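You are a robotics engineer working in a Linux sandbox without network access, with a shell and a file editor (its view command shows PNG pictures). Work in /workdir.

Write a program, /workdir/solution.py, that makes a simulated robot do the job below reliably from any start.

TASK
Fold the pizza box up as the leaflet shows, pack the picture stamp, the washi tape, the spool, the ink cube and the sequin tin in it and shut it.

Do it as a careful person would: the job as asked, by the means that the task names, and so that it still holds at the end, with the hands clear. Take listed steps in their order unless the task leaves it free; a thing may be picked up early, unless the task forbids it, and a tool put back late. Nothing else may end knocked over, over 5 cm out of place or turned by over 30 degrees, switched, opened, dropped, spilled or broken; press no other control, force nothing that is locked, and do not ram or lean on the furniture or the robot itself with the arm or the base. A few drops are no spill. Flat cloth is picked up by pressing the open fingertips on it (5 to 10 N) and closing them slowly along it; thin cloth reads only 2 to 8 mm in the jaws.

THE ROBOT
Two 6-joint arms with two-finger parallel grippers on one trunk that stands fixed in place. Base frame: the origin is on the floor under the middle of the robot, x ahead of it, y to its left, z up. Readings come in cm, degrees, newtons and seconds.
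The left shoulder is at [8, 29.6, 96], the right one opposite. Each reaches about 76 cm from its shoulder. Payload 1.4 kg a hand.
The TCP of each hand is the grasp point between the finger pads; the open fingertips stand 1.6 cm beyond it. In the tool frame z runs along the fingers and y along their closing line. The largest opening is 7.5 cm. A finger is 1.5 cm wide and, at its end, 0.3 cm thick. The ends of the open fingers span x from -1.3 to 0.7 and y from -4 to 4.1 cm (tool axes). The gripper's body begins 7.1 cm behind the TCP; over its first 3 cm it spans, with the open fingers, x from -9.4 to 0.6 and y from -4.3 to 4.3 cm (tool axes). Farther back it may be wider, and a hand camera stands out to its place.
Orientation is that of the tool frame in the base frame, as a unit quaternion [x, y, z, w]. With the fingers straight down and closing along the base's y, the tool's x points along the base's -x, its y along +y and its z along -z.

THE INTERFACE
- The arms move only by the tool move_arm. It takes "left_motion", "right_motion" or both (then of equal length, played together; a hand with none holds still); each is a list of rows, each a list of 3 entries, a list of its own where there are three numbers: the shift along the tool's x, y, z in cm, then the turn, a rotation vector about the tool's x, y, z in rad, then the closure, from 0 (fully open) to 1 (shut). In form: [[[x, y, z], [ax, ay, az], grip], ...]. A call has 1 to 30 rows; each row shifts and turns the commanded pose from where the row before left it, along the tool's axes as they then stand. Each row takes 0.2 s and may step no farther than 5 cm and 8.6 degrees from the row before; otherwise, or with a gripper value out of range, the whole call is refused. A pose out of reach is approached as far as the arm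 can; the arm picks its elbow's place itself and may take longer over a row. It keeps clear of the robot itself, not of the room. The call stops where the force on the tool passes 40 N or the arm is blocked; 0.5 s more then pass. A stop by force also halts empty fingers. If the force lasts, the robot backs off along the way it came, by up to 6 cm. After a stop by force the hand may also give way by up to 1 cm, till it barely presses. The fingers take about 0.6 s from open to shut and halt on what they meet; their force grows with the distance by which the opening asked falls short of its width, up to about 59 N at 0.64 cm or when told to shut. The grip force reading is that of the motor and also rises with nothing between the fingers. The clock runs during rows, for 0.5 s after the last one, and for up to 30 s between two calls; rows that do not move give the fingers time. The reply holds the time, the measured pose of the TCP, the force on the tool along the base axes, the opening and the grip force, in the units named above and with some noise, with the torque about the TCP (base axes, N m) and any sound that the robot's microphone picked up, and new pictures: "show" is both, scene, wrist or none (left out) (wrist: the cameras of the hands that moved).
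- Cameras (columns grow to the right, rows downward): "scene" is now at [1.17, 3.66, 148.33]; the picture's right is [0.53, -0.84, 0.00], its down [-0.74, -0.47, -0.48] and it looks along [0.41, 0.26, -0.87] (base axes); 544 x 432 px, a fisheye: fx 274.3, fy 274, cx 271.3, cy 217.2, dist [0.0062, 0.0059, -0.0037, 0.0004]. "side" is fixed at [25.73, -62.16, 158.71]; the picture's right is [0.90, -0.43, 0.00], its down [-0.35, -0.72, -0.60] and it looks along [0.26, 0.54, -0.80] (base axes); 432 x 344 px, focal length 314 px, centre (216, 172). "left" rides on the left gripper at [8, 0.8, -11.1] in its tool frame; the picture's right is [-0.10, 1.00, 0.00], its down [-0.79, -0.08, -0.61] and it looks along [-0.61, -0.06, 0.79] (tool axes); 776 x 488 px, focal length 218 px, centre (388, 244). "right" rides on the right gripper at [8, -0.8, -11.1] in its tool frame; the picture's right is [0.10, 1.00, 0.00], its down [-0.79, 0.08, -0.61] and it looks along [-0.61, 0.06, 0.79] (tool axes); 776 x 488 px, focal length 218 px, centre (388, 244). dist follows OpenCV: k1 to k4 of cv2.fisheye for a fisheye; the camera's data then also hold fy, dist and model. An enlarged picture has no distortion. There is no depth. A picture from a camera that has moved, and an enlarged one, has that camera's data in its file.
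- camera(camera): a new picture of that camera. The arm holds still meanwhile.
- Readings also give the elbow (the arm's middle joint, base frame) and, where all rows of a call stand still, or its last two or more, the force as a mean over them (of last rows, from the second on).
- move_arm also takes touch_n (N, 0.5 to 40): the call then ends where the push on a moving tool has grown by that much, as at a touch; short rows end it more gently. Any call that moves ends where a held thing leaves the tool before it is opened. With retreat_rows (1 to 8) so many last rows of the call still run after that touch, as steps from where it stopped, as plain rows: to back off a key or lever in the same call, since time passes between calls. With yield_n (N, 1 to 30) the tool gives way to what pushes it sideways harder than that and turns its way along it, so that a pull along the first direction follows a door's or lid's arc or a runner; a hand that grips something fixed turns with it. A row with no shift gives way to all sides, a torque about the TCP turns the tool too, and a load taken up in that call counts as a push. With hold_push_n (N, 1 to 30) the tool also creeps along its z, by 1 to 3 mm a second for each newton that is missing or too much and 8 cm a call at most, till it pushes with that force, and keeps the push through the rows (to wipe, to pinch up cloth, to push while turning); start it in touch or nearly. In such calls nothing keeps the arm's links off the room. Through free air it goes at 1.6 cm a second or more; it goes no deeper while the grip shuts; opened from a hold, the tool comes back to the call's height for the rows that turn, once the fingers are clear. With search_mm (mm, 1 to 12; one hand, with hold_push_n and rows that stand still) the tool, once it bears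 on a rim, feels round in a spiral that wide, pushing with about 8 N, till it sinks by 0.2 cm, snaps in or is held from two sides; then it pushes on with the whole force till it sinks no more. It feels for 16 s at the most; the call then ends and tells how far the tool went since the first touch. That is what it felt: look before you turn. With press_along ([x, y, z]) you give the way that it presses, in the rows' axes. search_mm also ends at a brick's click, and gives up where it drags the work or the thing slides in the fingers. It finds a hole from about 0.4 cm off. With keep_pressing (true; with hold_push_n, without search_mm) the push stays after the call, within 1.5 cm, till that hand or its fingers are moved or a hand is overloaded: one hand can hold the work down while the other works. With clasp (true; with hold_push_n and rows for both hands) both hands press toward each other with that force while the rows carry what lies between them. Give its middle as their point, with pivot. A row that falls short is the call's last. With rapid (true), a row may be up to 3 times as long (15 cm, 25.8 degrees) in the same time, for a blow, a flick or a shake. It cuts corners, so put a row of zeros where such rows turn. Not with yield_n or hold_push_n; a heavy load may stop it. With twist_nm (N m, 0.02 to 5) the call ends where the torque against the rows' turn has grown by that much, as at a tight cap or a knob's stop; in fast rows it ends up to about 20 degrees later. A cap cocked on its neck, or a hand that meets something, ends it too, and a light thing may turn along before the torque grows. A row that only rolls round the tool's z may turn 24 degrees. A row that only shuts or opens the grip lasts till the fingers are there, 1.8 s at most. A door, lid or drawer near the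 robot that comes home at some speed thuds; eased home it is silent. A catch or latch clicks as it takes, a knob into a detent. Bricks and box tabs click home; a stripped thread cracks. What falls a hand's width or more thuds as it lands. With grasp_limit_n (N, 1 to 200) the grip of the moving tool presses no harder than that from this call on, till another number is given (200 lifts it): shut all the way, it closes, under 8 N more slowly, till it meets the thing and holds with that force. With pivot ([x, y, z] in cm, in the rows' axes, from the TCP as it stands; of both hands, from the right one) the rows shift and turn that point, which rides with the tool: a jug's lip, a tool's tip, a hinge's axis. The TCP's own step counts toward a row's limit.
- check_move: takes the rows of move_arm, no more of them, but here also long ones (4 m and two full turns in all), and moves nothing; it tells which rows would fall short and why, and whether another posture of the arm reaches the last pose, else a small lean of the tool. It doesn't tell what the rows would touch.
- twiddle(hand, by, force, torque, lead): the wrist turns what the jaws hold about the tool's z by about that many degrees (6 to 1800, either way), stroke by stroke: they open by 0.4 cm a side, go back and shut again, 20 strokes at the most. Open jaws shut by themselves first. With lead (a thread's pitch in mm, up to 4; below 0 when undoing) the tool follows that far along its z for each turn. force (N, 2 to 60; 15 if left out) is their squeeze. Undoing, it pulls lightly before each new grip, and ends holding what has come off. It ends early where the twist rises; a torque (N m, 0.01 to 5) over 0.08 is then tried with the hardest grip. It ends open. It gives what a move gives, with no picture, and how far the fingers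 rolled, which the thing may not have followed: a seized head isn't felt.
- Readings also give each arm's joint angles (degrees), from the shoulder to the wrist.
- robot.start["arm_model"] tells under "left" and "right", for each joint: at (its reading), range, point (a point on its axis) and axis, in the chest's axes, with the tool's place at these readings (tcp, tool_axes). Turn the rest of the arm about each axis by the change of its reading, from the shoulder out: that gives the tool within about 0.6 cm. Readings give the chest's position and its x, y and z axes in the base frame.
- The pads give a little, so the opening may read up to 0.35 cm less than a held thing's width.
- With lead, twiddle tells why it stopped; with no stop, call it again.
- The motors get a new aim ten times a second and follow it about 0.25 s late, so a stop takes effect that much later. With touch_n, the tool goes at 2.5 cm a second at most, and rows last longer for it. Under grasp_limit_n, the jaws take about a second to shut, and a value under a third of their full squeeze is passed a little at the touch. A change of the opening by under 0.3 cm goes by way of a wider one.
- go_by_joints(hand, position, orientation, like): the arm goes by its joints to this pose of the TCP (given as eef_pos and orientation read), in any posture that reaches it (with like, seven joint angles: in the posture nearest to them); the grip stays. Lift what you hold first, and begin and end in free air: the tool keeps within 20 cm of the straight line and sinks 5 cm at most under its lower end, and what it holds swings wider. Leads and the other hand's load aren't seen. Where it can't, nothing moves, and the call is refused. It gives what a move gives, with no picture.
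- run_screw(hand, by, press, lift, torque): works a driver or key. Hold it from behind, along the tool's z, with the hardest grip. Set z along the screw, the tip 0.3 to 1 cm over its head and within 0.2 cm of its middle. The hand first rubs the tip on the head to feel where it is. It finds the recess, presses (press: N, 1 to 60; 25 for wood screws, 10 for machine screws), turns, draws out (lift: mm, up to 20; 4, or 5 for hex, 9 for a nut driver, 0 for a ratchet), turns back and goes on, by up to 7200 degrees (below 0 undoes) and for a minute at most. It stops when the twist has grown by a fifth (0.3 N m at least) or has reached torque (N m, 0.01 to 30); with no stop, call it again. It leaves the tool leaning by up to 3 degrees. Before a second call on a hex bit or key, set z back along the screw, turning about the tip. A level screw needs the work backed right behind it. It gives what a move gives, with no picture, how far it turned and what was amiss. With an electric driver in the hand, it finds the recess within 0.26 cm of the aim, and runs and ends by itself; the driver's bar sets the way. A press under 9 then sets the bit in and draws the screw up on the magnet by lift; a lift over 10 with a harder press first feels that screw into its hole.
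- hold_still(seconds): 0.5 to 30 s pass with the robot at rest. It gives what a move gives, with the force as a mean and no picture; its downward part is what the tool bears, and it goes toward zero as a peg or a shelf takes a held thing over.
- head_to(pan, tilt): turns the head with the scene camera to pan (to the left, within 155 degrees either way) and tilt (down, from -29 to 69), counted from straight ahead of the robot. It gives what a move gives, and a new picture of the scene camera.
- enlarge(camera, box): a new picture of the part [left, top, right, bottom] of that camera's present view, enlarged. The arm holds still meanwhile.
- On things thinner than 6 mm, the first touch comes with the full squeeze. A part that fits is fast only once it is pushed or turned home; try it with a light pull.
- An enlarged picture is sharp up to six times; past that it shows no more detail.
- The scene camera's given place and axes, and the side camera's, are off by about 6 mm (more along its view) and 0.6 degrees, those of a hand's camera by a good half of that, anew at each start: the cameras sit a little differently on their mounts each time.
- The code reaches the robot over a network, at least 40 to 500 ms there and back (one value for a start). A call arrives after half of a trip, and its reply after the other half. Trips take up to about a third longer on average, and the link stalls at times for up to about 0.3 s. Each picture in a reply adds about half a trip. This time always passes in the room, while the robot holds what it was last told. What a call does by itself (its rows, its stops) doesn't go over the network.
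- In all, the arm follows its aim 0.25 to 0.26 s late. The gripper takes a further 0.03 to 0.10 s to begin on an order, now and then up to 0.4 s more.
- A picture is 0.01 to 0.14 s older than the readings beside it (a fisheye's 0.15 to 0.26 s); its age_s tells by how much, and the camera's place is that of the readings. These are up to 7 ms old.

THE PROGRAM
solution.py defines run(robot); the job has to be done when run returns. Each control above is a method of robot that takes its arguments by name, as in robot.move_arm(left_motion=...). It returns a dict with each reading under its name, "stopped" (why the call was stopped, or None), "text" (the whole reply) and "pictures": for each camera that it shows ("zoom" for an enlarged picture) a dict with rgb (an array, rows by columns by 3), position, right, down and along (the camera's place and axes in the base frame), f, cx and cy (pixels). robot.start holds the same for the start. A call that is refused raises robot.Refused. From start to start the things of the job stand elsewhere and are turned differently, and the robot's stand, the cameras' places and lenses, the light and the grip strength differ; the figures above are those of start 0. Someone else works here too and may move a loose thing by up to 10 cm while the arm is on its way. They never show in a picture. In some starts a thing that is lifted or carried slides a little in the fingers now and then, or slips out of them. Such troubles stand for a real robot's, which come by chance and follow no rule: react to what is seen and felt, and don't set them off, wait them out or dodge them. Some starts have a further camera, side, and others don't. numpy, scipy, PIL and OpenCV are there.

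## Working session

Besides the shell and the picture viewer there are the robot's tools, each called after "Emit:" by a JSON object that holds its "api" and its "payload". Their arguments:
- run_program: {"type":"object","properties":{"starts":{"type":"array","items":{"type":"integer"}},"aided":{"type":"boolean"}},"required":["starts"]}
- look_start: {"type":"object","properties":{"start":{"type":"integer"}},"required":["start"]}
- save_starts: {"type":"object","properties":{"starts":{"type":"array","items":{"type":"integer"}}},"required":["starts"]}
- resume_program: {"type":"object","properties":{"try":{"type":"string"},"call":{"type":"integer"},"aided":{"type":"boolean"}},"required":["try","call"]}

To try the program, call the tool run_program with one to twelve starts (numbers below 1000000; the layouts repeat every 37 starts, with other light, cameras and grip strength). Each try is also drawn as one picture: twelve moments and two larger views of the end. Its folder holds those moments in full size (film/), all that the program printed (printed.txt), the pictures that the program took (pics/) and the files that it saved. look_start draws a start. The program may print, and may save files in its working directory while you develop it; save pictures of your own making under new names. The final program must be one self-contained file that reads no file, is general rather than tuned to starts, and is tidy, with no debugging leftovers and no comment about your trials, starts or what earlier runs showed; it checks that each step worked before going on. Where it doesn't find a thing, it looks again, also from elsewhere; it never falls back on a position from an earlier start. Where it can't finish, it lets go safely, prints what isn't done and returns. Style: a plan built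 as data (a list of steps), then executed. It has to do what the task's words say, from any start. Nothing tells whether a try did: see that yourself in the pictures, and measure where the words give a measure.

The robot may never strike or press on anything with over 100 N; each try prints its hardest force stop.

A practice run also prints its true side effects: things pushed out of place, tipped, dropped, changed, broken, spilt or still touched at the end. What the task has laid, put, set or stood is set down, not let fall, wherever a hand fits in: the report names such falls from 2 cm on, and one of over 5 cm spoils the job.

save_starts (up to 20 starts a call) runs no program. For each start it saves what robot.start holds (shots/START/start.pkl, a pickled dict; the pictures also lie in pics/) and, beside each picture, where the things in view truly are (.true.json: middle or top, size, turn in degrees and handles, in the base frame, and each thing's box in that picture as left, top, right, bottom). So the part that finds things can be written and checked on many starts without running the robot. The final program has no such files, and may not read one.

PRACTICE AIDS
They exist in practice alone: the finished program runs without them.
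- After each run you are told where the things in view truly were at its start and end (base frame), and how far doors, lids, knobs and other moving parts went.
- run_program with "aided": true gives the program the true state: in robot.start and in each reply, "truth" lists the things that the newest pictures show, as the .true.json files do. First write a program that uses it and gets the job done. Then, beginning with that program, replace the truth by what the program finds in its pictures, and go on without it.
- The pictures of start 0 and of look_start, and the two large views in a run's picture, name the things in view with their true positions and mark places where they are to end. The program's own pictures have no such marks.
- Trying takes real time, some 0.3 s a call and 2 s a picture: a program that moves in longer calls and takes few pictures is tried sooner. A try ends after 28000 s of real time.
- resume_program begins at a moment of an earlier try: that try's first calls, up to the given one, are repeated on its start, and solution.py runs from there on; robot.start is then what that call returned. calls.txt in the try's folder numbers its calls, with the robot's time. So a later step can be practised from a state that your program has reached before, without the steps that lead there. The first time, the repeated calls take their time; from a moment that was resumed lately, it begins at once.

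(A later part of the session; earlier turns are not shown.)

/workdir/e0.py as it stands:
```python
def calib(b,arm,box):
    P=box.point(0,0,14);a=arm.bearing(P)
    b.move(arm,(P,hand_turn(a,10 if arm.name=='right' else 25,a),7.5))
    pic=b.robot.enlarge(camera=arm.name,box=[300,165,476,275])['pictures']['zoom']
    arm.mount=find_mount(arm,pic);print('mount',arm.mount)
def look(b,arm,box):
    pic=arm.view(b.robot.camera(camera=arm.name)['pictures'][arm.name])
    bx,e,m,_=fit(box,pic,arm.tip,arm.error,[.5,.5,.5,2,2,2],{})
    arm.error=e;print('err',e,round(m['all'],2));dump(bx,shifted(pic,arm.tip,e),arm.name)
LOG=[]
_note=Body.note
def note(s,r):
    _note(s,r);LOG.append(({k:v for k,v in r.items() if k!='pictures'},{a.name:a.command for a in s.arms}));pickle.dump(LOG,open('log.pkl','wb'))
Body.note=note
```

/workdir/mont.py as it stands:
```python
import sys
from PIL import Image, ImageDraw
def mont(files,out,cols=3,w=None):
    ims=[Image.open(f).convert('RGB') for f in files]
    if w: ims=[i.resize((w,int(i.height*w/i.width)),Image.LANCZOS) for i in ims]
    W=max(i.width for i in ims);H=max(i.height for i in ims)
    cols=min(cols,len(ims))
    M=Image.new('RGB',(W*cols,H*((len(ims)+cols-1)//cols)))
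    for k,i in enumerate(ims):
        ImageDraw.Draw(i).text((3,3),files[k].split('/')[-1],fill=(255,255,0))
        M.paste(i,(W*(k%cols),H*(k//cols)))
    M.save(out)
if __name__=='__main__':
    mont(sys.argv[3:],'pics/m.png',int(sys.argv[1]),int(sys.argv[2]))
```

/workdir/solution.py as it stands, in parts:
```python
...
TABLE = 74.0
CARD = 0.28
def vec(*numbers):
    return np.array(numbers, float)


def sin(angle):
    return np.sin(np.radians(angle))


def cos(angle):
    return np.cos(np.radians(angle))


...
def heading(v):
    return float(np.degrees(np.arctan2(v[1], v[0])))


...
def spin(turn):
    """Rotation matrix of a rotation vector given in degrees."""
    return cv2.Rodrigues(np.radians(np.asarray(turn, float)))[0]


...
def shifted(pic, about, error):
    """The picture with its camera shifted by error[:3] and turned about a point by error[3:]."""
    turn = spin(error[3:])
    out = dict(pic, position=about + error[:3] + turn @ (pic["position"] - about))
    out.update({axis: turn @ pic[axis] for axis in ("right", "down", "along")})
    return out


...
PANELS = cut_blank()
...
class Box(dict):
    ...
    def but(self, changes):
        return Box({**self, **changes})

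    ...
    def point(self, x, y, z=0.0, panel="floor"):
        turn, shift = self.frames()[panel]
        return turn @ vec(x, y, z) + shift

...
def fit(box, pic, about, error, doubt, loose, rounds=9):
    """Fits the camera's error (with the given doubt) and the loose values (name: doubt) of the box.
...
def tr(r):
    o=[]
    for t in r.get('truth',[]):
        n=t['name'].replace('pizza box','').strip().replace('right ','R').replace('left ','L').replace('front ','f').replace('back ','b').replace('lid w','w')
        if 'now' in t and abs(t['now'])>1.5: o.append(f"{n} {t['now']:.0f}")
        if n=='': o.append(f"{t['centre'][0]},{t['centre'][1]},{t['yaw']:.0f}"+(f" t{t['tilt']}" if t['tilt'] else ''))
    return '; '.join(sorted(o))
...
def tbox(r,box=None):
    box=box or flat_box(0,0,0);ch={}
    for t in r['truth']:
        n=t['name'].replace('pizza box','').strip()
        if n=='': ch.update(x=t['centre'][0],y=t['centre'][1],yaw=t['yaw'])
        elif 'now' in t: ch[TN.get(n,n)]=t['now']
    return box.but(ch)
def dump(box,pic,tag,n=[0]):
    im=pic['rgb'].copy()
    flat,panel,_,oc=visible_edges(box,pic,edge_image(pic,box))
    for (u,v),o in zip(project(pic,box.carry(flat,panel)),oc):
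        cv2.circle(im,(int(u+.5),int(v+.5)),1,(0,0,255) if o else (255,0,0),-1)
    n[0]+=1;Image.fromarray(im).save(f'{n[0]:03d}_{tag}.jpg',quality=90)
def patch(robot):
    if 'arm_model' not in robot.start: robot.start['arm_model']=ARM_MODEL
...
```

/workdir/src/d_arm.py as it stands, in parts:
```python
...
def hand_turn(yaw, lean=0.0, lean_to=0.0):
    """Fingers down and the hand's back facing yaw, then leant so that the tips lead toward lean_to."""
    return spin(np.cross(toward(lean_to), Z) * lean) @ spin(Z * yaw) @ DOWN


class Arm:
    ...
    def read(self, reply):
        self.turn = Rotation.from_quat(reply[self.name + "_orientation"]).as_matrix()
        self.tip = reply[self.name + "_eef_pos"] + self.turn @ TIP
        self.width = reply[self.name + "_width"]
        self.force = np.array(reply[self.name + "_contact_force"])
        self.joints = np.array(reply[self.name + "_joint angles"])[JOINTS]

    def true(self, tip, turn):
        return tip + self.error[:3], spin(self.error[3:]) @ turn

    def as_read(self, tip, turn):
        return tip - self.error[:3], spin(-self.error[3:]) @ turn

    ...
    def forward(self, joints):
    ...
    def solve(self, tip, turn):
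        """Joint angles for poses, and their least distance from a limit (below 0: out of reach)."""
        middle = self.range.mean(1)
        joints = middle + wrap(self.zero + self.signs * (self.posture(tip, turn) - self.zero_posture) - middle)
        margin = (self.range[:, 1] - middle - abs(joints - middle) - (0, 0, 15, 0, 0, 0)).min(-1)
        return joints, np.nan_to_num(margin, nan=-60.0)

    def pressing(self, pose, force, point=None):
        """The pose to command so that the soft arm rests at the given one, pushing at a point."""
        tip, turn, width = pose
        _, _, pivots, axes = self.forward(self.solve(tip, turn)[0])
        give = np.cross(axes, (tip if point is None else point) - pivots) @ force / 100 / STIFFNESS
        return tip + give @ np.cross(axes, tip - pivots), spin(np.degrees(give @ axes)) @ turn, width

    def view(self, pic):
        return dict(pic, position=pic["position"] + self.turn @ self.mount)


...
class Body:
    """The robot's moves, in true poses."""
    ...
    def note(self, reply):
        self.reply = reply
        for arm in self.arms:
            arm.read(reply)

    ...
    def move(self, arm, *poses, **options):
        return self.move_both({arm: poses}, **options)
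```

```bash
cd /workdir && python3 - <<'EOF'
s=open('src/d_arm.py').read()
s=s.rstrip('\n')+'''

    def travel(self, arm, pose, height=TABLE + 9):
        """Goes up to a safe height, over by the joints' own way, and down to the pose."""
        here = (*arm.true(*arm.command[:2]), arm.command[2])
        rise, drop = ((tip + Z * max(0, height - tip[2]), turn, width) for tip, turn, width in (here, pose))
        (first, ok), (last, _) = (arm.solve(*arm.as_read(*end[:2])) for end in (rise, drop))
        first = first if ok > -5 else arm.joints
        way = []
        for share in np.linspace(0, 1, int(np.nan_to_num(np.abs(last - first).max()) / 24) + 2)[1:-1]:
            tip, turn = arm.true(*arm.forward(first + share * (last - first))[:2])
            way.append((tip + Z * max(0, height - tip[2]), turn, pose[2]))
        return self.move(arm, rise, *way, drop, pose, pace=4.5)


'''
open('src/d_arm.py','w').write(s)
EOF
cat > e.py <<'EOF'
import itertools
REACH={'side':5.13,'wing':4.28,'flap':4.18,'top':5.6}
class Pinch:
    def __init__(s,box,name,station,flip,pitch):
        _,at,out,_=PANELS[name]
        s.out=box.way(*out);s.crease=box.point(at[0],at[1],CARD)+np.cross(Z,s.out)*station
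        s.upright=hand_turn(heading(s.out)+90*flip)@spin(-Y*pitch)
        s.crease=s.crease+Z*.6*abs(sin(pitch))
    def at(s,x,z,psi,w,finger=-1):
        roll=spin(np.cross(s.out,Z)*psi)
        return s.crease+s.out*x+Z*z-finger*(roll@s.out)*w/2,roll@s.upright,w
    def press(s,arm,a,psi,w,N,g=None):
        t,T,_=s.at(-a,0,psi,w)
        return arm.pressing((t,T,w if g is None else g),-Z*N,s.crease-s.out*a)
def margin(arm,poses):
    return arm.solve(*[np.array(c) for c in zip(*[arm.as_read(*p[:2]) for p in poses])])[1].min()
def choose(arms,keys,poses,cost):
    best=max(((min(margin(arm,poses(k)),10)-cost(k)-abs(np.nan_to_num(arm.solve(*poses(k)[0][:2])[0][5]-arm.joints[5]))/200,i,k) for i,arm in enumerate(arms) for k in keys))
    print('choose',best);return arms[best[1]],best[2]
DATA=[]
def look(b,arm,box):
    r=b.robot.camera(camera=arm.name);pic=arm.view(r['pictures'][arm.name]);box=tbox(r,box)
    bx,e,m,_=fit(box,pic,arm.tip,arm.error,[.5,.5,.5,2,2,2],{})
    DATA.append((pic,dict(box),arm.tip,arm.error));pickle.dump(DATA,open('data.pkl','wb'))
    if m['all']>.6: arm.error=e
    else: print('err',e,round(m['all'],2))
    dump(bx,shifted(pic,arm.tip,e),arm.name)
    return box
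def say(b,arm,tag): print(tag,arm.force.round(0),arm.width,b.reply[arm.name+'_grasp_force'],tr(b.reply),(b.reply['stopped'] or '')[:20],*[l for l in b.reply['text'].split('\n') if 'sound' in l or 'click' in l or 'heard' in l])
def fold(b,arms,box,name,goal,over):
    L=REACH[name.split()[-1]]
    ang=lambda box: box[name]+(box['inner'] if name=='top' else 0)
    arm,key=choose(arms,list(itertools.product((-2,0,2),(1,-1),(-10,0,10,20,30))),lambda k:[Pinch(box,name,*k).at(x,z,p,7.5) for x,z,p in ((-1.5,0,-10),(-2,0,32),(-5,0,26),(-2,7,0))],lambda k:abs(k[0])*.3+abs(k[2])*.1)
    for k in range(6):
        P=Pinch(box,name,*key);p=ang(box)
        b.travel(arm,P.at(L*cos(p)+.7,L*sin(p)+2,0,7.5,1),TABLE+(9 if k==0 else L*sin(p)+2));box=look(b,arm,box)
        P=Pinch(box,name,*key);p=ang(box)
        if p>goal: break
        N=22
        if p<9:
            b.move(arm,P.at(L+.7,1,-8,7.5,1),P.at(L+.7,-CARD-.05,-8,7.5,1),P.at(L-2,-CARD,-8,7.5,1),pace=.7)
            t,T=arm.true(arm.tip,arm.turn);a=3.6-(t-P.crease)@P.out
            b.move(arm,P.press(arm,a,-3,7.5,N),swing=2)
            b.move(arm,*[P.press(arm,a,-3,7.5,N,L-.5)]*4,grasp_limit_n=11);say(b,arm,'sq')
            a-=(7.5-arm.width)/2;w=arm.width
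            b.move(arm,*[P.press(arm,a,q,w,N,L-.5) for q in (-2,-1,0,1,3,5)],*[P.press(arm,a,26,w-.3,N,L-.5)]*6,swing=3);say(b,arm,'roll');psi=26
        elif p<45:
            a=6.8-L*cos(p);g=a*.95
            b.move(arm,P.at(-a,1,0,7.5),P.at(-a,.3,0,7.5),P.press(arm,a,0,7.5,N/2),P.press(arm,a,0,7.5,N))
            b.move(arm,*[P.press(arm,a,0,6.8,N,g)]*3,grasp_limit_n=9)
            b.move(arm,*[P.press(arm,a,28,5.2,N,g)]*3,swing=4);say(b,arm,'roll')
            psi=20;b.move(arm,*[P.press(arm,a,psi,arm.width,N,g)]*6,swing=4);say(b,arm,'back')
        else:
            a=min(L+.3 if name!='top' else 4.3,6.8-L*cos(p));psi=20
            w=a*sin(over)/sin(over-psi)+.3
            b.move(arm,P.at(-a,1,0,7.5),P.at(-a,.3,0,7.5),P.press(arm,a,0,7.5,N/2),P.press(arm,a,0,7.5,N),P.press(arm,a,12,7.5,N),
                   P.press(arm,a,psi,a+.5,N),P.press(arm,a,psi,(a+w)/2,N),*[P.press(arm,a,psi,w,N,w-.5)]*20,swing=3,grasp_limit_n=12);say(b,arm,'over')
        b.move(arm,P.at(-a,0.5,psi,arm.width+1),P.at(-a,0.8,psi,7.5),P.at(-a,1,0,7.5))
        box=tbox(b.reply,box)
    say(b,arm,name+' done');return box
def ear(b,arms,box,name):
    side=PANELS[name][0];_,at,out,_=PANELS[name];s=np.sign(at[0])
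    def pose(box,flip,angle,z,w):
        bx=box.but({name:angle,side:88});r=(2.6,4.3)[flip]
        return bx.point(s*(8.15+z),at[1]+out[1]*r,CARD/2,name),hand_turn(heading(bx.way(*out,name))+180*flip),w
    arm,flip=choose(arms,(0,1),lambda f:[pose(box,f,a,z,0) for a,z in ((box[name],7),(75,2.5),(145,2.5))],lambda f:f*2)
    b.travel(arm,pose(box,flip,box[name],7,4));box=look(b,arm,box);p=box[name]
    b.move(arm,pose(box,flip,p,7,4),pose(box,flip,p,2.5,4),pose(box,flip,p,2.5,0),grasp_limit_n=200)
    b.move(arm,*[pose(box,flip,a,2.4,0) for a in np.linspace(p,145,12)[1:]],*[pose(box,flip,145,2.4,0)]*12,swing=8.4);say(b,arm,'twist')
    b.move(arm,*[pose(box,flip,a,2.5,0) for a in np.linspace(145,82,5)[1:]],pose(box,flip,82,2.5,2.5),pose(box,flip,82,7,2.5),swing=8.4);say(b,arm,name+' done')
    return look(b,arm,box)
EOF
cp e.py e1.py; cat > mk.sh <<'EOF'
cd /workdir; cat src/[a-x]_*.py e0.py e1.py e.py > solution.py; python3 -m py_compile solution.py; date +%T
EOF
cat > e.py <<'EOF'
def run(robot):
    patch(robot);b=Body(robot);arm=b.right
    b.note(robot.head_to(pan=-15,tilt=62))
    box=tbox(b.reply);calib(b,arm,box)
    b.travel(b.left,(vec(30,40,95),hand_turn(20),7.5))
    for n in ('left side','right side'): box=fold(b,[arm],box,n,74,140)
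    if min(box['left side'],box['right side'])<70: return
    for n in ('right front ear','right back ear','left back ear'): box=ear(b,[arm],box,n)
EOF
sh mk.sh
```

```text
13:50:08
```

Emit:
{"api": "run_program", "payload": {"starts": [8], "aided": true}}

```text
start 8: the program ran to its end; ended at 179 s after 88 calls; force stops 0; side effects: none; picture: runs/022_start8/film.png
truly, at the start (base frame, cm): pizza box middle [39.3, -10.4, 74.1], turned 179.0 degrees; picture stamp middle [46.9, 28.5, 75.9], turned -79.0 degrees; pizza box inside top [39.3, -10.6, 74.3], turned 179.0 degrees; washi tape middle [56.1, 29.5, 75.7], turned -85.0 degrees; spool middle [52.2, 21.7, 76.3], turned -85.0 degrees; ink cube middle [42.6, 20.6, 75.8], turned -94.0 degrees; sequin tin middle [37.8, 27.6, 75.9], turned -85.0 degrees; pizza box right side middle [28.6, -10.2, 74.1], turned to -0.0 degrees (shut 90.0, open 0.0); pizza box right front ear middle [28.9, 1.1, 74.1], turned to -0.0 degrees (shut 90.0, open 0.0); pizza box front wall middle [39.6, 0.8, 74.1], turned to -0.0 degrees (shut 90.0, open 0.0); pizza box wall top middle [39.6, 3.7, 74.1], turned to -0.0 degrees (shut 90.0, open 0.0); pizza box right back ear middle [28.4, -21.4, 74.1], turned to 0.0 degrees (shut 90.0, open 0.0); pizza box inner wall middle [39.7, 6.6, 74.1], turned to -0.0 degrees (shut 90.0, open 0.0); pizza box back wall middle [39.1, -21.6, 74.1], turned to -0.0 degrees (shut 90.0, open 0.0); pizza box left side middle [50.0, -10.6, 74.1], turned to -0.0 degrees (shut 90.0, open 0.0); pizza box left front ear middle [50.3, 0.6, 74.1], turned to -0.0 degrees (shut 90.0, open 0.0)
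truly, at the end (base frame, cm): pizza box middle [29.6, -12.3, 74.1], turned -172.0 degrees; picture stamp middle [46.9, 28.5, 75.9], turned -79.0 degrees; pizza box inside top [29.6, -12.5, 74.3], turned -172.0 degrees; washi tape middle [56.1, 29.5, 75.7], turned -85.0 degrees; spool middle [52.2, 21.7, 76.3], turned -85.0 degrees; ink cube middle [42.6, 20.6, 75.8], turned -94.0 degrees; sequin tin middle [37.8, 27.6, 75.9], turned -85.0 degrees; pizza box right side middle [18.9, -13.8, 74.2], turned to 0.0 degrees (shut 90.0, open 0.0); pizza box right back ear middle [20.4, -24.8, 74.2], turned to 0.2 degrees (shut 90.0, open 0.0); pizza box right front ear middle [17.4, -2.6, 74.2], turned to 0.2 degrees (shut 90.0, open 0.0); pizza box back wall middle [31.1, -23.4, 74.1], turned to 0.0 degrees (shut 90.0, open 0.0); pizza box front wall middle [28.0, -1.2, 74.2], turned to 0.1 degrees (shut 90.0, open 0.0); pizza box left side middle [39.1, -11.0, 76.3], turned to 55.7 degrees (shut 90.0, open 0.0); pizza box wall top middle [27.7, 1.7, 74.2], turned to -0.0 degrees (shut 90.0, open 0.0); pizza box left back ear middle [40.5, -22.1, 76.3], turned to 0.1 degrees (shut 90.0, open 0.0); pizza box left front ear middle [37.5, 0.1, 76.3], turned to 0.0 degrees (shut 90.0, open 0.0)
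truly, parts that move: pizza box right side turns from 90 (shut) to 0 (open) degrees: -0 at the start, -0 to -0 on the way, 0 at the end; pizza box right front ear turns from 90 (shut) to 0 (open) degrees: -0 at the start, -0 to 0.2 on the way, 0.2 at the end; pizza box front wall turns from 90 (shut) to 0 (open) degrees: -0 at the start, -0 to 0.3 on the way, 0.1 at the end; pizza box wall top turns from 90 (shut) to 0 (open) degrees: -0 at the start, -0 to -0 on the way, -0 at the end; pizza box right back ear turns from 90 (shut) to 0 (open) degrees: 0 at the start, 0 to 0.2 on the way, 0.2 at the end; pizza box inner wall turns from 90 (shut) to 0 (open) degrees: -0 at the start, -0 to -0 on the way, -0 at the end; pizza box back wall turns from 90 (shut) to 0 (open) degrees: -0 at the start, -0 to 0.2 on the way, 0 at the end; pizza box left side turns from 90 (shut) to 0 (open) degrees: -0 at the start, -0 to 105.4 on the way, 55.7 at the end
mount [ 0.31 -0.06 -0.45]
choose (np.float64(8.674136171573394), 0, (0, 1, 10))
sq [ 0.  1. 25.] 7.11 10.1 38.4,-10.6,180 
roll [-2.  3. 20.] 4.57 0.1 38.6,-10.6,179 
sq [-1.  1. 24.] 7.33 7.8 37.4,-10.8,-179 
roll [-4. -0. 17.] 4.59 0.0 37.5,-10.7,-180; Lside 4 
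sq [ 2.  2. 25.] 7.2 13.4 36.4,-11.0,-178; Lside 4 
roll [ 0. -1. 12.] 5.08 0.0 35.5,-11.1,-178; Lside 24 
roll [ 4.  1. 13.] 5.14 3.7 34.1,-11.3,-176; Lside 50 
back [ 1.  1. 17.] 4.61 12.4 33.6,-11.4,-176; Lside 37 
roll [ 2.  2. 14.] 5.1 3.8 32.8,-11.5,-175; Lside 62 
back [ 0.  0. 15.] 4.5 9.9 31.9,-11.8,-174; Lside 45 
roll [-2. -1. 19.] 3.65 1.3 31.6,-11.9,-174; Lside 98 
back [-2. -1. 16.] 2.32 0.1 31.6,-11.9,-174; Lside 105 
left side done [-4. -2.  1.] 7.5 0.1 29.6,-12.3,-172; Lside 56 
choose (np.float64(9.843474941789104), 0, (0, -1, 0))
sq [2. 0. 0.] 5.09 0.0 29.6,-12.3,-172; Lside 56 
roll [-2. -2.  1.] 4.69 0.0 29.6,-12.3,-172; Lside 56 
sq [ 0.  0. -1.] 4.7 0.0 29.6,-12.3,-172; Lside 56 
roll [-2. -3. -1.] 4.7 0.1 29.6,-12.3,-172; Lside 56 
sq [-1. -1.  0.] 5.11 0.1 29.6,-12.3,-172; Lside 56 
roll [-3. -1.  1.] 4.68 0.1 29.6,-12.3,-172; Lside 56 
sq [0. 0. 0.] 4.79 0.1 29.6,-12.3,-172; Lside 56 
roll [-3. -1. -1.] 4.6 0.1 29.6,-12.3,-172; Lside 56 
sq [ 1. -0.  0.] 5.08 0.2 29.6,-12.3,-172; Lside 56 
roll [-2. -1.  0.] 4.6 0.1 29.6,-12.3,-172; Lside 56 
sq [-2. -2. -1.] 4.64 0.0 29.6,-12.3,-172; Lside 56 
roll [-3. -1.  0.] 4.64 0.0 29.6,-12.3,-172; Lside 56 
right side done [4. 3. 1.] 7.5 0.2 29.6,-12.3,-172; Lside 56
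```

```bash
cd /workdir && cat > e.py <<'EOF'
def run(robot):
    patch(robot);b=Body(robot);arm=b.right
    b.note(robot.head_to(pan=-15,tilt=62))
    box=tbox(b.reply);calib(b,arm,box)
    name='left side';L=5.13;N=22
    def zoom(): robot.enlarge(camera='right',box=[310,175,466,265])
    def st(tag):
        t,T=arm.true(arm.tip,arm.turn);U=P.out;d=T[:,1]*np.sign(T[:,1]@U)
        i,o=t-d*arm.width/2,t+d*arm.width/2
        bx=tbox(b.reply,box);H=Pinch(bx,name,*key).crease
        print(tag,np.array([(i-H)@U,i[2]-74,(o-H)@U,o[2]-74]),'%.1f'%np.degrees(np.arcsin(T[:,2]@U)),arm.force.round(0),arm.width,b.reply['right_grasp_force'],bx['x'],bx[name])
    for key in ((0,1,10),(0,1,0)):
        P=Pinch(box,name,*key)
        b.travel(arm,P.at(L+.7,2,0,7.5,1));box=look(b,arm,box);P=Pinch(box,name,*key)
        b.move(arm,P.at(L+.7,1,-8,7.5,1),P.at(L+.7,-CARD-.05,-8,7.5,1),P.at(L-2,-CARD,-8,7.5,1),pace=.7);st('butt');zoom()
        t,T=arm.true(arm.tip,arm.turn);a=3.6-(t-P.crease)@P.out
        b.move(arm,P.press(arm,a,-3,7.5,N),swing=2);st('press');zoom()
        b.move(arm,*[P.press(arm,a,-3,7.5,N,L-.5)]*4,grasp_limit_n=11);st('sq');zoom()
        a-=(7.5-arm.width)/2;w=arm.width
        for q in (-1.5,0,2,5,9):
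            b.move(arm,P.press(arm,a,q,w,N,L-.5));st(q)
            if q<3:zoom()
        b.move(arm,P.at(-a,1,0,7.5),P.at(-a,1,0,7.5))
EOF
sh mk.sh
```

```text
13:53:09
```

Emit:
{"api": "run_program", "payload": {"starts": [8], "aided": true}}

```text
start 8: the program ran to its end; ended at 43 s after 37 calls; force stops 0; side effects: none; picture: runs/023_start8/film.png
truly, at the start (base frame, cm): pizza box middle [39.3, -10.4, 74.1], turned 179.0 degrees; picture stamp middle [46.9, 28.5, 75.9], turned -79.0 degrees; pizza box inside top [39.3, -10.6, 74.3], turned 179.0 degrees; washi tape middle [56.1, 29.5, 75.7], turned -85.0 degrees; spool middle [52.2, 21.7, 76.3], turned -85.0 degrees; ink cube middle [42.6, 20.6, 75.8], turned -94.0 degrees; sequin tin middle [37.8, 27.6, 75.9], turned -85.0 degrees; pizza box right side middle [28.6, -10.2, 74.1], turned to -0.0 degrees (shut 90.0, open 0.0); pizza box right front ear middle [28.9, 1.1, 74.1], turned to -0.0 degrees (shut 90.0, open 0.0); pizza box front wall middle [39.6, 0.8, 74.1], turned to -0.0 degrees (shut 90.0, open 0.0); pizza box wall top middle [39.6, 3.7, 74.1], turned to -0.0 degrees (shut 90.0, open 0.0); pizza box right back ear middle [28.4, -21.4, 74.1], turned to 0.0 degrees (shut 90.0, open 0.0); pizza box inner wall middle [39.7, 6.6, 74.1], turned to -0.0 degrees (shut 90.0, open 0.0); pizza box back wall middle [39.1, -21.6, 74.1], turned to -0.0 degrees (shut 90.0, open 0.0); pizza box left side middle [50.0, -10.6, 74.1], turned to -0.0 degrees (shut 90.0, open 0.0); pizza box left front ear middle [50.3, 0.6, 74.1], turned to -0.0 degrees (shut 90.0, open 0.0)
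truly, at the end (base frame, cm): pizza box middle [37.6, -10.7, 74.1], turned -180.0 degrees; picture stamp middle [46.9, 28.5, 75.9], turned -79.0 degrees; pizza box inside top [37.6, -10.9, 74.3], turned -180.0 degrees; washi tape middle [56.1, 29.5, 75.7], turned -85.0 degrees; spool middle [52.2, 21.7, 76.3], turned -85.0 degrees; ink cube middle [42.6, 20.6, 75.8], turned -94.0 degrees; sequin tin middle [37.8, 27.6, 75.9], turned -85.0 degrees; pizza box left side middle [48.4, -10.6, 74.2], turned to 1.1 degrees (shut 90.0, open 0.0); pizza box left back ear middle [48.4, -21.8, 74.2], turned to 0.1 degrees (shut 90.0, open 0.0); pizza box left front ear middle [48.3, 0.6, 74.2], turned to 0.0 degrees (shut 90.0, open 0.0); pizza box front wall middle [37.6, 0.5, 74.2], turned to 0.0 degrees (shut 90.0, open 0.0); pizza box back wall middle [37.7, -21.9, 74.2], turned to 0.0 degrees (shut 90.0, open 0.0); pizza box wall top middle [37.5, 3.4, 74.2], turned to -0.0 degrees (shut 90.0, open 0.0); pizza box inner wall middle [37.5, 6.3, 74.2], turned to -0.0 degrees (shut 90.0, open 0.0); pizza box right side middle [26.9, -10.8, 74.2], turned to 0.0 degrees (shut 90.0, open 0.0); pizza box leaflet middle [69.5, -9.8, 87.3], turned -93.0 degrees
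truly, parts that move: pizza box right side turns from 90 (shut) to 0 (open) degrees: -0 at the start, -0 to -0 on the way, 0 at the end; pizza box right front ear turns from 90 (shut) to 0 (open) degrees: -0 at the start, -0 to -0 on the way, -0 at the end; pizza box front wall turns from 90 (shut) to 0 (open) degrees: -0 at the start, -0 to -0 on the way, 0 at the end; pizza box wall top turns from 90 (shut) to 0 (open) degrees: -0 at the start, -0 to -0 on the way, -0 at the end; pizza box right back ear turns from 90 (shut) to 0 (open) degrees: 0 at the start, 0 to 0 on the way, 0 at the end; pizza box inner wall turns from 90 (shut) to 0 (open) degrees: -0 at the start, -0 to -0 on the way, -0 at the end; pizza box back wall turns from 90 (shut) to 0 (open) degrees: -0 at the start, -0 to 0.1 on the way, 0 at the end; pizza box left side turns from 90 (shut) to 0 (open) degrees: -0 at the start, -0 to 16.2 on the way, 1.1 at the end
mount [ 0.31 -0.06 -0.45]
butt [-2.72  0.88  4.78  0.22] -5.1 [8. 3. 1.] 7.53 0.1 39.1 -0.0
press [-2.47  0.14  4.96 -0.25] -3.0 [-4.  2. 26.] 7.44 0.1 39.0 -0.0
sq [-1.87  0.07  4.86 -0.24] -2.6 [ 1.  2. 24.] 6.74 9.7 39.0 0.3
-1.5 [-1.92  0.03  4.81 -0.1 ] -1.2 [-1.  0. 24.] 6.73 10.0 39.0 2.2
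0 [-2.07 -0.01  4.66 -0.04] -0.4 [ 4.  1. 24.] 6.73 9.2 39.0 3.7
2 [-2.1  -0.03  4.63  0.15] 1.4 [ 2.  1. 24.] 6.74 9.1 39.0 6.2
5 [-2.06 -0.04  4.64  0.49] 4.3 [ 2.  1. 24.] 6.72 7.6 39.0 10.1
9 [-1.9  -0.02  3.73  0.81] 8.2 [-1.  1. 23.] 5.69 0.0 39.1 0.4
butt [-2.53  1.    4.93  0.17] -6.4 [10.  5. -2.] 7.51 0.1 37.8 0.2
press [-2.36 -0.04  5.08 -0.36] -2.5 [ 3.  2. 23.] 7.45 0.2 37.8 0.2
sq [-2.42 -0.04  4.96 -0.36] -2.5 [ 2.  2. 23.] 7.39 11.9 37.8 0.2
-1.5 [-2.39 -0.03  5.   -0.19] -1.2 [ 3.  2. 24.] 7.39 11.8 37.8 2.0
0 [-2.49 -0.05  4.89 -0.07] -0.2 [ 4.  3. 23.] 7.38 11.7 37.8 3.5
2 [-2.43 -0.07  4.93  0.13] 1.6 [ 3.  3. 24.] 7.36 10.7 37.8 6.3
5 [-2.46 -0.16  4.86  0.44] 4.7 [ 2.  1. 25.] 7.34 9.1 37.8 11.0
9 [-2.45 -0.18  4.75  0.87] 8.3 [ 2.  2. 25.] 7.28 7.4 37.8 16.2
```

```bash
cd /workdir && python3 mont.py 3 400 $(ls runs/023_start8/pics/*zoom*.png | sed -n '2,13p')
```

```text
(no output)
```

View /workdir/pics/m.png

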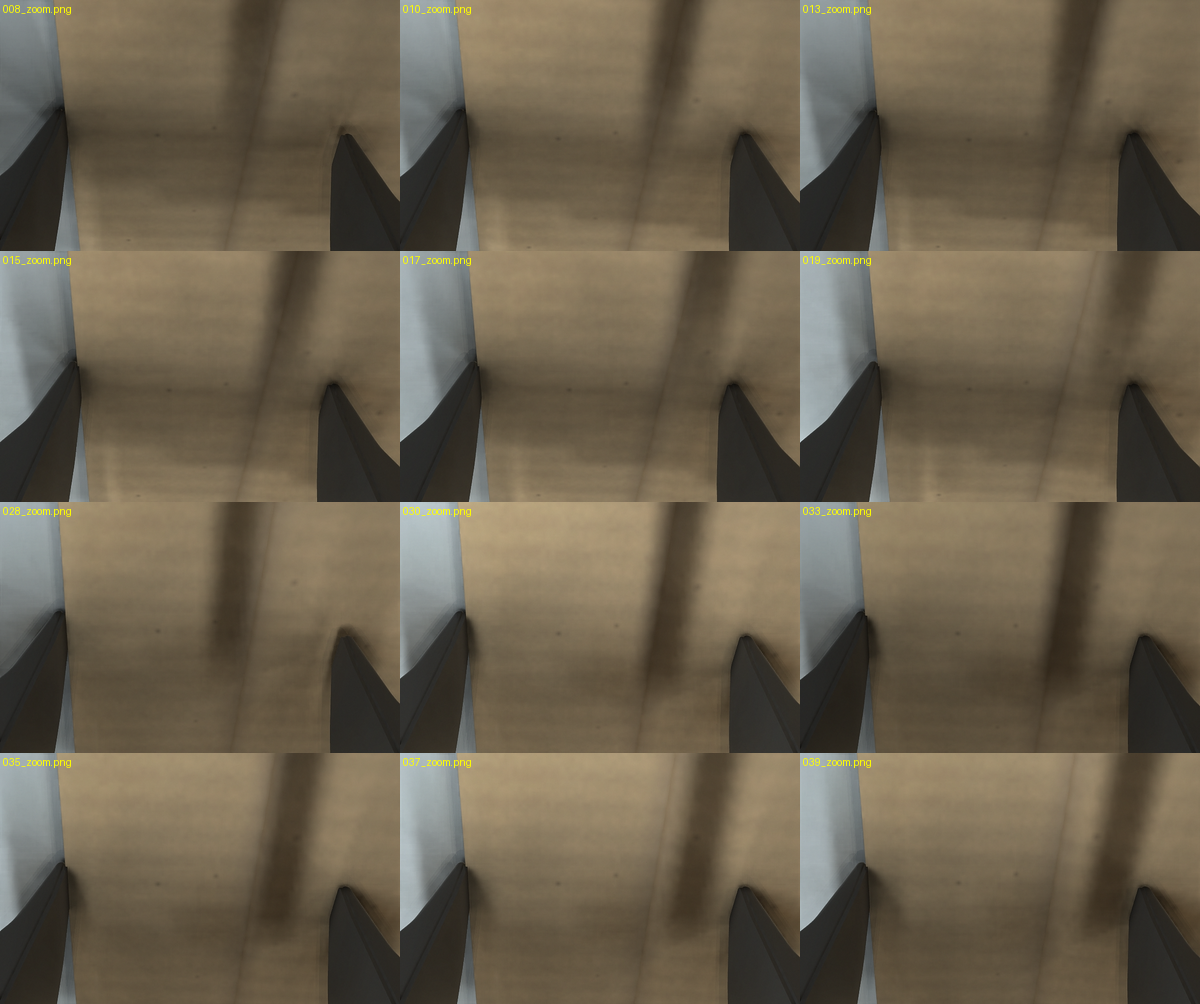

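```bash
cd /workdir; cat > e.py <<'EOF'
def run(robot):
    patch(robot);b=Body(robot);arm=b.right
    b.note(robot.head_to(pan=-15,tilt=62))
    box=tbox(b.reply);b.travel(b.left,(vec(30,40,95),hand_turn(20),7.5));calib(b,arm,box)
    mode='a' if box['x']>38 else 'b' if box['x']>34 else 'c'
    for name in ('right side','left side','right wing','left wing','top','flap'):
        L=REACH[name.split()[-1]]
        arm,key=choose([arm],list(itertools.product((-2,0,2),(1,-1),(-10,0,10,20,30))),lambda k:[Pinch(box,name,*k).at(x,z,p,7.5) for x,z,p in ((-1.5,0,-10),(-2,0,32),(-5,0,26),(-2,7,0))],lambda k:abs(k[0])*.3+abs(k[2])*.1)
        P=Pinch(box,name,*key)
        b.travel(arm,P.at(L+.7,2,0,7.5,1));box=look(b,arm,box);P=Pinch(box,name,*key)
        def outer():
            t,T=arm.true(arm.tip,arm.turn);return (t-P.crease)@P.out+3.72
        x=L-1.1
        b.move(arm,P.at(L+.6,1,-8,7.5,1),P.at(L+.6,-CARD-.05,-8,7.5,1),P.at(x,-CARD-.05,-8,7.5,1),pace=.7,grasp_limit_n=200)
        for k in range(2):
            if outer()<L-.15:break
            x-=outer()-L+.5;b.move(arm,P.at(x,-CARD-.1,-8,7.5,1))
        a=7.4-outer();N={'a':27,'b':13,'c':22}[mode]
        b.move(arm,P.press(arm,a,-3,7.5,N),swing=2)
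        if mode=='a':
            b.move(arm,*[P.press(arm,a,-3,7.5,N,L-.5)]*4,grasp_limit_n=18);say(b,arm,'sq')
            a-=(7.5-arm.width)/2;w=arm.width
            b.move(arm,*[P.press(arm,a,q,w,N,L-.5) for q in (-1,1,3)],*[P.press(arm,a,26,w-.3,N,L-.5)]*6,swing=3)
        else:
            b.move(arm,P.press(arm,a-.3,-3,7.2,N),P.press(arm,a-.6,0,6.9,N),P.press(arm,.3,28,L,N),*[P.press(arm,.3,28,L,N,L-.3)]*2,swing=3.5,grasp_limit_n=200 if mode=='b' else 18)
        box=tbox(b.reply,box);print(name,'roll',arm.force.round(0),arm.width,b.reply['right_grasp_force'],box[name],(b.reply['stopped'] or '')[:30])
        w=arm.width
        b.move(arm,*[P.at(-a,.5,26,w)[:2]+(arm.command[2],)]*2,P.at(-a,1,20,7.5),P.at(-a,1,0,7.5))
        box=tbox(b.reply,box);print('   rest',box[name],box['x'],box['y'])
EOF
sed -i "s/print('choose',best);/print(round(best[0]),best[2],end=' ');/" e1.py; sh mk.sh
```

```text
13:54:57
```

Emit:
{"api": "run_program", "payload": {"starts": [8,20,28], "aided": true}}

```text
start 8: the program ran to its end; ended at 122 s after 46 calls; force stops 0; side effects: none; picture: runs/024_start8/film.png
truly, at the start (base frame, cm): pizza box middle [39.3, -10.4, 74.1], turned 179.0 degrees; picture stamp middle [46.9, 28.5, 75.9], turned -79.0 degrees; pizza box inside top [39.3, -10.6, 74.3], turned 179.0 degrees; washi tape middle [56.1, 29.5, 75.7], turned -85.0 degrees; spool middle [52.2, 21.7, 76.3], turned -85.0 degrees; ink cube middle [42.6, 20.6, 75.8], turned -94.0 degrees; sequin tin middle [37.8, 27.6, 75.9], turned -85.0 degrees; pizza box right side middle [28.6, -10.2, 74.1], turned to -0.0 degrees (shut 90.0, open 0.0); pizza box right front ear middle [28.9, 1.1, 74.1], turned to -0.0 degrees (shut 90.0, open 0.0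); pizza box front wall middle [39.6, 0.8, 74.1], turned to -0.0 degrees (shut 90.0, open 0.0); pizza box wall top middle [39.6, 3.7, 74.1], turned to -0.0 degrees (shut 90.0, open 0.0); pizza box right back ear middle [28.4, -21.4, 74.1], turned to 0.0 degrees (shut 90.0, open 0.0); pizza box inner wall middle [39.7, 6.6, 74.1], turned to -0.0 degrees (shut 90.0, open 0.0); pizza box back wall middle [39.1, -21.6, 74.1], turned to -0.0 degrees (shut 90.0, open 0.0); pizza box left side middle [50.0, -10.6, 74.1], turned to -0.0 degrees (shut 90.0, open 0.0); pizza box left front ear middle [50.3, 0.6, 74.1], turned to -0.0 degrees (shut 90.0, open 0.0)
truly, at the end (base frame, cm): pizza box middle [39.7, -11.5, 74.2], turned 179.0 degrees; picture stamp middle [46.9, 28.5, 75.9], turned -79.0 degrees; pizza box inside top [39.7, -11.7, 74.3], turned 179.0 degrees; washi tape middle [56.1, 29.5, 75.7], turned -85.0 degrees; spool middle [52.2, 21.7, 76.3], turned -85.0 degrees; ink cube middle [42.6, 20.6, 75.8], turned -94.0 degrees; sequin tin middle [37.8, 27.6, 75.9], turned -85.0 degrees; pizza box lid flap middle [39.2, -43.6, 74.8], turned to 18.2 degrees (shut 90.0, open 0.0); pizza box lid middle [39.3, -33.4, 74.1], turned to 0.0 degrees (shut 90.0, open 0.0); pizza box right lid wing middle [29.7, -33.6, 74.6], turned to 13.5 degrees (shut 90.0, open 0.0); pizza box left lid wing middle [49.0, -33.9, 74.6], turned to 14.4 degrees (shut 90.0, open 0.0); pizza box back wall middle [39.5, -22.7, 74.2], turned to -0.0 degrees (shut 90.0, open 0.0); pizza box right back ear middle [28.9, -22.5, 74.8], turned to 0.0 degrees (shut 90.0, open 0.0); pizza box left back ear middle [50.1, -22.8, 74.8], turned to 0.1 degrees (shut 90.0, open 0.0); blue napkin middle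 [64.4, -55.7, 76.4], its own corners [[69.9, -50.1, 77.9], [63.5, -51.1, 75.3], [59.2, -66.0, 77.3], [72.2, -58.5, 75.4]], 25% lying open; goods board middle [47.2, 25.1, 74.4], turned -85.0 degrees
truly, parts that move: pizza box right side turns from 90 (shut) to 0 (open) degrees: -0 at the start, -0 to 35.5 on the way, 15.1 at the end; pizza box right front ear turns from 90 (shut) to 0 (open) degrees: -0 at the start, -0 to -0 on the way, -0 at the end; pizza box front wall turns from 90 (shut) to 0 (open) degrees: -0 at the start, -0.1 to 0.4 on the way, -0.1 at the end; pizza box wall top turns from 90 (shut) to 0 (open) degrees: -0 at the start, -0 to 14.4 on the way, 1.6 at the end; pizza box right back ear turns from 90 (shut) to 0 (open) degrees: 0 at the start, 0 to 0.1 on the way, 0 at the end; pizza box inner wall turns from 90 (shut) to 0 (open) degrees: -0 at the start, -0.2 to 20.3 on the way, 5.5 at the end; pizza box back wall turns from 90 (shut) to 0 (open) degrees: -0 at the start, -0.1 to 0.2 on the way, -0 at the end; pizza box left side turns from 90 (shut) to 0 (open) degrees: -0 at the start, -0 to 14.8 on the way, 14.7 at the end
mount [ 0.32 -0.06 -0.39]
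10 (0, -1, 0) sq [-0.  1. 29.] 7.04 15.5 40.1,-10.6,178 
right side roll [ 4.  5. 26.] 5.56 5.3 35.5 
   rest 15.2 40.5 -10.7
8 (-2, 1, 10) sq [ 0.  1. 26.] 7.06 15.1 40.3,-10.7,178; Rside 15 
left side roll [ 2. -1. 18.] 4.71 0.1 14.8 
   rest 14.8 39.7 -10.9
9 (0, 1, 0) sq [-2. -3. 27.] 6.77 14.7 39.9,-10.8,180; Lside 15; Rside 15 
right wing roll [ 3. -2. 22.] 3.66 0.1 13.5 
   rest 13.5 39.9 -10.7
10 (0, -1, 0) sq [ 2. -1. 23.] 7.03 15.9 39.8,-10.6,179; Lside 15; Rwing 14 
left wing roll [-4. -0. 25.] 3.98 0.0 14.4 
   rest 14.4 39.8 -10.6
9 (0, -1, 10) sq [-0. -2. 28.] 7.17 15.9 39.8,-10.7,179; Lside 15; Rside 15 
top roll [ 1.  2. 19.] 5.25 6.1 14.4 
   rest 1.6 39.7 -11.9
10 (0, 1, 0) sq [ 0.  1. 25.] 7.18 15.2 39.7,-11.6,179; Lwing 14; Rwing 14 
flap roll [-2.  1. 14.] 3.77 0.0 18.2 
   rest 18.2 39.7 -11.5

start 20: the program ran to its end; ended at 84 s after 42 calls; force stops 0; side effects: none; picture: runs/024_start20/film.png
truly, at the start (base frame, cm): pizza box middle [34.8, -14.8, 74.1], turned -173.0 degrees; picture stamp middle [42.5, 23.1, 75.9], turned -117.0 degrees; pizza box inside top [34.8, -15.0, 74.3], turned -173.0 degrees; washi tape middle [50.3, 18.2, 75.7], turned -123.0 degrees; spool middle [42.4, 14.5, 76.3], turned -123.0 degrees; ink cube middle [34.2, 19.6, 75.8], turned -132.0 degrees; sequin tin middle [34.8, 28.1, 75.9], turned -123.0 degrees; goods board middle [40.6, 20.2, 74.4], turned -123.0 degrees; pizza box right front ear middle [22.8, -4.9, 74.1], turned to -0.0 degrees (shut 90.0, open 0.0); pizza box front wall middle [33.4, -3.7, 74.1], turned to -0.0 degrees (shut 90.0, open 0.0); pizza box wall top middle [33.1, -0.8, 74.1], turned to -0.0 degrees (shut 90.0, open 0.0); pizza box right side middle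 [24.1, -16.1, 74.1], turned to -0.0 degrees (shut 90.0, open 0.0); pizza box inner wall middle [32.7, 2.0, 74.1], turned to -0.0 degrees (shut 90.0, open 0.0); pizza box left front ear middle [44.1, -2.4, 74.1], turned to -0.0 degrees (shut 90.0, open 0.0); pizza box left side middle [45.4, -13.5, 74.1], turned to -0.0 degrees (shut 90.0, open 0.0); pizza box right back ear middle [25.5, -27.2, 74.1], turned to 0.0 degrees (shut 90.0, open 0.0)
truly, at the end (base frame, cm): pizza box middle [35.0, -14.7, 74.2], turned -173.0 degrees; picture stamp middle [42.5, 23.1, 75.9], turned -117.0 degrees; pizza box inside top [35.1, -14.9, 74.3], turned -173.0 degrees; washi tape middle [50.3, 18.2, 75.7], turned -123.0 degrees; spool middle [42.4, 14.5, 76.3], turned -123.0 degrees; ink cube middle [34.2, 19.6, 75.8], turned -132.0 degrees; sequin tin middle [34.8, 28.1, 75.9], turned -123.0 degrees; pizza box lid flap middle [39.1, -46.6, 74.2], turned to 0.1 degrees (shut 90.0, open 0.0); pizza box lid middle [37.8, -36.5, 74.1], turned to 0.0 degrees (shut 90.0, open 0.0); pizza box right lid wing middle [28.3, -38.0, 74.2], turned to 0.0 degrees (shut 90.0, open 0.0); pizza box left lid wing middle [47.5, -35.6, 74.2], turned to 0.0 degrees (shut 90.0, open 0.0); pizza box back wall middle [36.5, -25.9, 74.1], turned to -0.0 degrees (shut 90.0, open 0.0); pizza box right back ear middle [25.8, -27.2, 74.2], turned to 0.0 degrees (shut 90.0, open 0.0); pizza box left back ear middle [47.1, -24.5, 74.2], turned to 0.1 degrees (shut 90.0, open 0.0); goods board middle [40.6, 20.2, 74.4], turned -123.0 degrees; pizza box right side middle [24.4, -16.1, 74.2], turned to 0.1 degrees (shut 90.0, open 0.0)
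truly, parts that move: pizza box right front ear turns from 90 (shut) to 0 (open) degrees: -0 at the start, -0 to -0 on the way, 0 at the end; pizza box front wall turns from 90 (shut) to 0 (open) degrees: -0 at the start, -0 to -0 on the way, -0 at the end; pizza box wall top turns from 90 (shut) to 0 (open) degrees: -0 at the start, -0 to -0 on the way, 0 at the end; pizza box right side turns from 90 (shut) to 0 (open) degrees: -0 at the start, -0 to 0.1 on the way, 0.1 at the end; pizza box inner wall turns from 90 (shut) to 0 (open) degrees: -0 at the start, -0 to -0 on the way, 0 at the end; pizza box left front ear turns from 90 (shut) to 0 (open) degrees: -0 at the start, -0 to -0 on the way, 0 at the end; pizza box left side turns from 90 (shut) to 0 (open) degrees: -0 at the start, -0 to 0.2 on the way, 0.2 at the end; pizza box right back ear turns from 90 (shut) to 0 (open) degrees: 0 at the start, 0 to 0 on the way, 0 at the end
mount [-0.38  0.13 -0.69]
10 (0, -1, 0) right side roll [-1. -0.  1.] 4.79 0.1 -0.0 
   rest -0.0 34.8 -14.8
10 (0, 1, 0) left side roll [-8.  3. 22.] 4.86 0.0 0.2 
   rest 0.2 35.0 -14.9
9 (0, 1, 0) right wing roll [-1.  0. -1.] 3.98 0.0 -0.0 
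   rest -0.0 35.0 -14.9
10 (0, -1, 0) left wing roll [ 0. -1.  4.] 3.96 0.1 0.0 
   rest 0.0 35.1 -14.9
10 (0, -1, 0) top roll [ 2. -1.  2.] 5.35 0.0 0.0 
   rest 0.0 35.0 -14.7
10 (0, 1, 0) flap roll [1. 0. 0.] 3.84 0.0 0.1 
   rest 0.1 35.0 -14.7

start 28: the program ran to its end; ended at 80 s after 42 calls; force stops 0; side effects: none; picture: runs/024_start28/film.png
truly, at the start (base frame, cm): pizza box middle [32.5, -17.8, 74.1], turned -167.0 degrees; picture stamp middle [42.7, 16.6, 75.9], turned -173.0 degrees; pizza box inside top [32.6, -17.9, 74.3], turned -167.0 degrees; washi tape middle [43.1, 7.4, 75.7], turned -179.0 degrees; spool middle [35.6, 11.8, 76.3], turned -179.0 degrees; ink cube middle [35.2, 21.4, 75.8], turned 172.0 degrees; sequin tin middle [42.5, 25.8, 75.9], turned -179.0 degrees; goods board middle [39.3, 16.5, 74.4], turned -179.0 degrees; pizza box wall top middle [29.5, -4.0, 74.1], turned to -0.0 degrees (shut 90.0, open 0.0); pizza box front wall middle [30.1, -6.8, 74.1], turned to -0.0 degrees (shut 90.0, open 0.0); pizza box inner wall middle [28.8, -1.2, 74.1], turned to -0.0 degrees (shut 90.0, open 0.0); pizza box right front ear middle [19.6, -9.1, 74.1], turned to -0.0 degrees (shut 90.0, open 0.0); pizza box left front ear middle [40.5, -4.4, 74.1], turned to -0.0 degrees (shut 90.0, open 0.0); pizza box right side middle [22.1, -20.1, 74.1], turned to 0.0 degrees (shut 90.0, open 0.0); pizza box left side middle [43.0, -15.4, 74.1], turned to -0.0 degrees (shut 90.0, open 0.0); yellow napkin middle [68.0, 29.1, 76.3], its own corners [[63.3, 30.5, 74.0], [60.3, 25.6, 79.2], [78.0, 26.9, 76.8], [72.1, 25.5, 74.0]], 20% lying open
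truly, at the end (base frame, cm): pizza box middle [32.5, -17.8, 74.1], turned -167.0 degrees; picture stamp middle [42.7, 16.6, 75.9], turned -173.0 degrees; pizza box inside top [32.6, -17.9, 74.3], turned -167.0 degrees; washi tape middle [43.1, 7.4, 75.7], turned -179.0 degrees; spool middle [35.6, 11.8, 76.3], turned -179.0 degrees; ink cube middle [35.2, 21.4, 75.8], turned 172.0 degrees; sequin tin middle [42.5, 25.8, 75.9], turned -179.0 degrees; pizza box lid flap middle [39.5, -49.1, 74.1], turned to 0.0 degrees (shut 90.0, open 0.0); pizza box lid middle [37.3, -39.2, 74.1], turned to 0.0 degrees (shut 90.0, open 0.0); pizza box right lid wing middle [27.9, -41.6, 74.1], turned to 0.0 degrees (shut 90.0, open 0.0); pizza box left lid wing middle [46.8, -37.4, 74.1], turned to 0.0 degrees (shut 90.0, open 0.0); pizza box back wall middle [35.0, -28.7, 74.1], turned to -0.0 degrees (shut 90.0, open 0.0); pizza box right back ear middle [24.5, -31.0, 74.1], turned to 0.0 degrees (shut 90.0, open 0.0); pizza box left back ear middle [45.4, -26.3, 74.1], turned to 0.0 degrees (shut 90.0, open 0.0); blue napkin middle [59.4, -65.7, 76.4], its own corners [[64.9, -60.1, 77.9], [58.5, -61.1, 75.3], [54.2, -76.0, 77.3], [67.2, -68.5, 75.4]], 25% lying open; goods board middle [39.3, 16.5, 74.4], turned -179.0 degrees
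truly, parts that move: pizza box wall top turns from 90 (shut) to 0 (open) degrees: -0 at the start, -0 to -0 on the way, -0 at the end; pizza box front wall turns from 90 (shut) to 0 (open) degrees: -0 at the start, -0 to -0 on the way, -0 at the end; pizza box inner wall turns from 90 (shut) to 0 (open) degrees: -0 at the start, -0 to -0 on the way, -0 at the end; pizza box right front ear turns from 90 (shut) to 0 (open) degrees: -0 at the start, -0 to -0 on the way, -0 at the end; pizza box left front ear turns from 90 (shut) to 0 (open) degrees: -0 at the start, -0 to -0 on the way, -0 at the end; pizza box right side turns from 90 (shut) to 0 (open) degrees: 0 at the start, 0 to 0 on the way, 0 at the end; pizza box left side turns from 90 (shut) to 0 (open) degrees: -0 at the start, -0 to -0 on the way, -0 at the end; pizza box back wall turns from 90 (shut) to 0 (open) degrees: -0 at the start, -0 to -0 on the way, -0 at the end
mount [0.09 0.36 0.4 ]
8 (-2, -1, -10) right side roll [-2. -2.  0.] 4.78 0.0 0.0 
   rest 0.0 32.5 -17.8
10 (0, 1, 0) left side roll [ 0.  0. -1.] 4.8 0.1 -0.0 
   rest -0.0 32.5 -17.8
9 (0, 1, 0) right wing roll [ 0.  0. -1.] 4.0 0.0 0.0 
   rest 0.0 32.5 -17.8
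10 (0, -1, 0) left wing roll [ 1. -1.  0.] 3.95 0.1 0.0 
   rest 0.0 32.5 -17.8
10 (0, -1, 0) top roll [ 2.  2. -1.] 5.32 0.2 -0.0 
   rest -0.0 32.5 -17.8
10 (0, 1, 0) flap roll [ 1. -1.  1.] 3.89 0.0 0.0 
   rest 0.0 32.5 -17.8
```

```bash
nproc
```

```text
2
```

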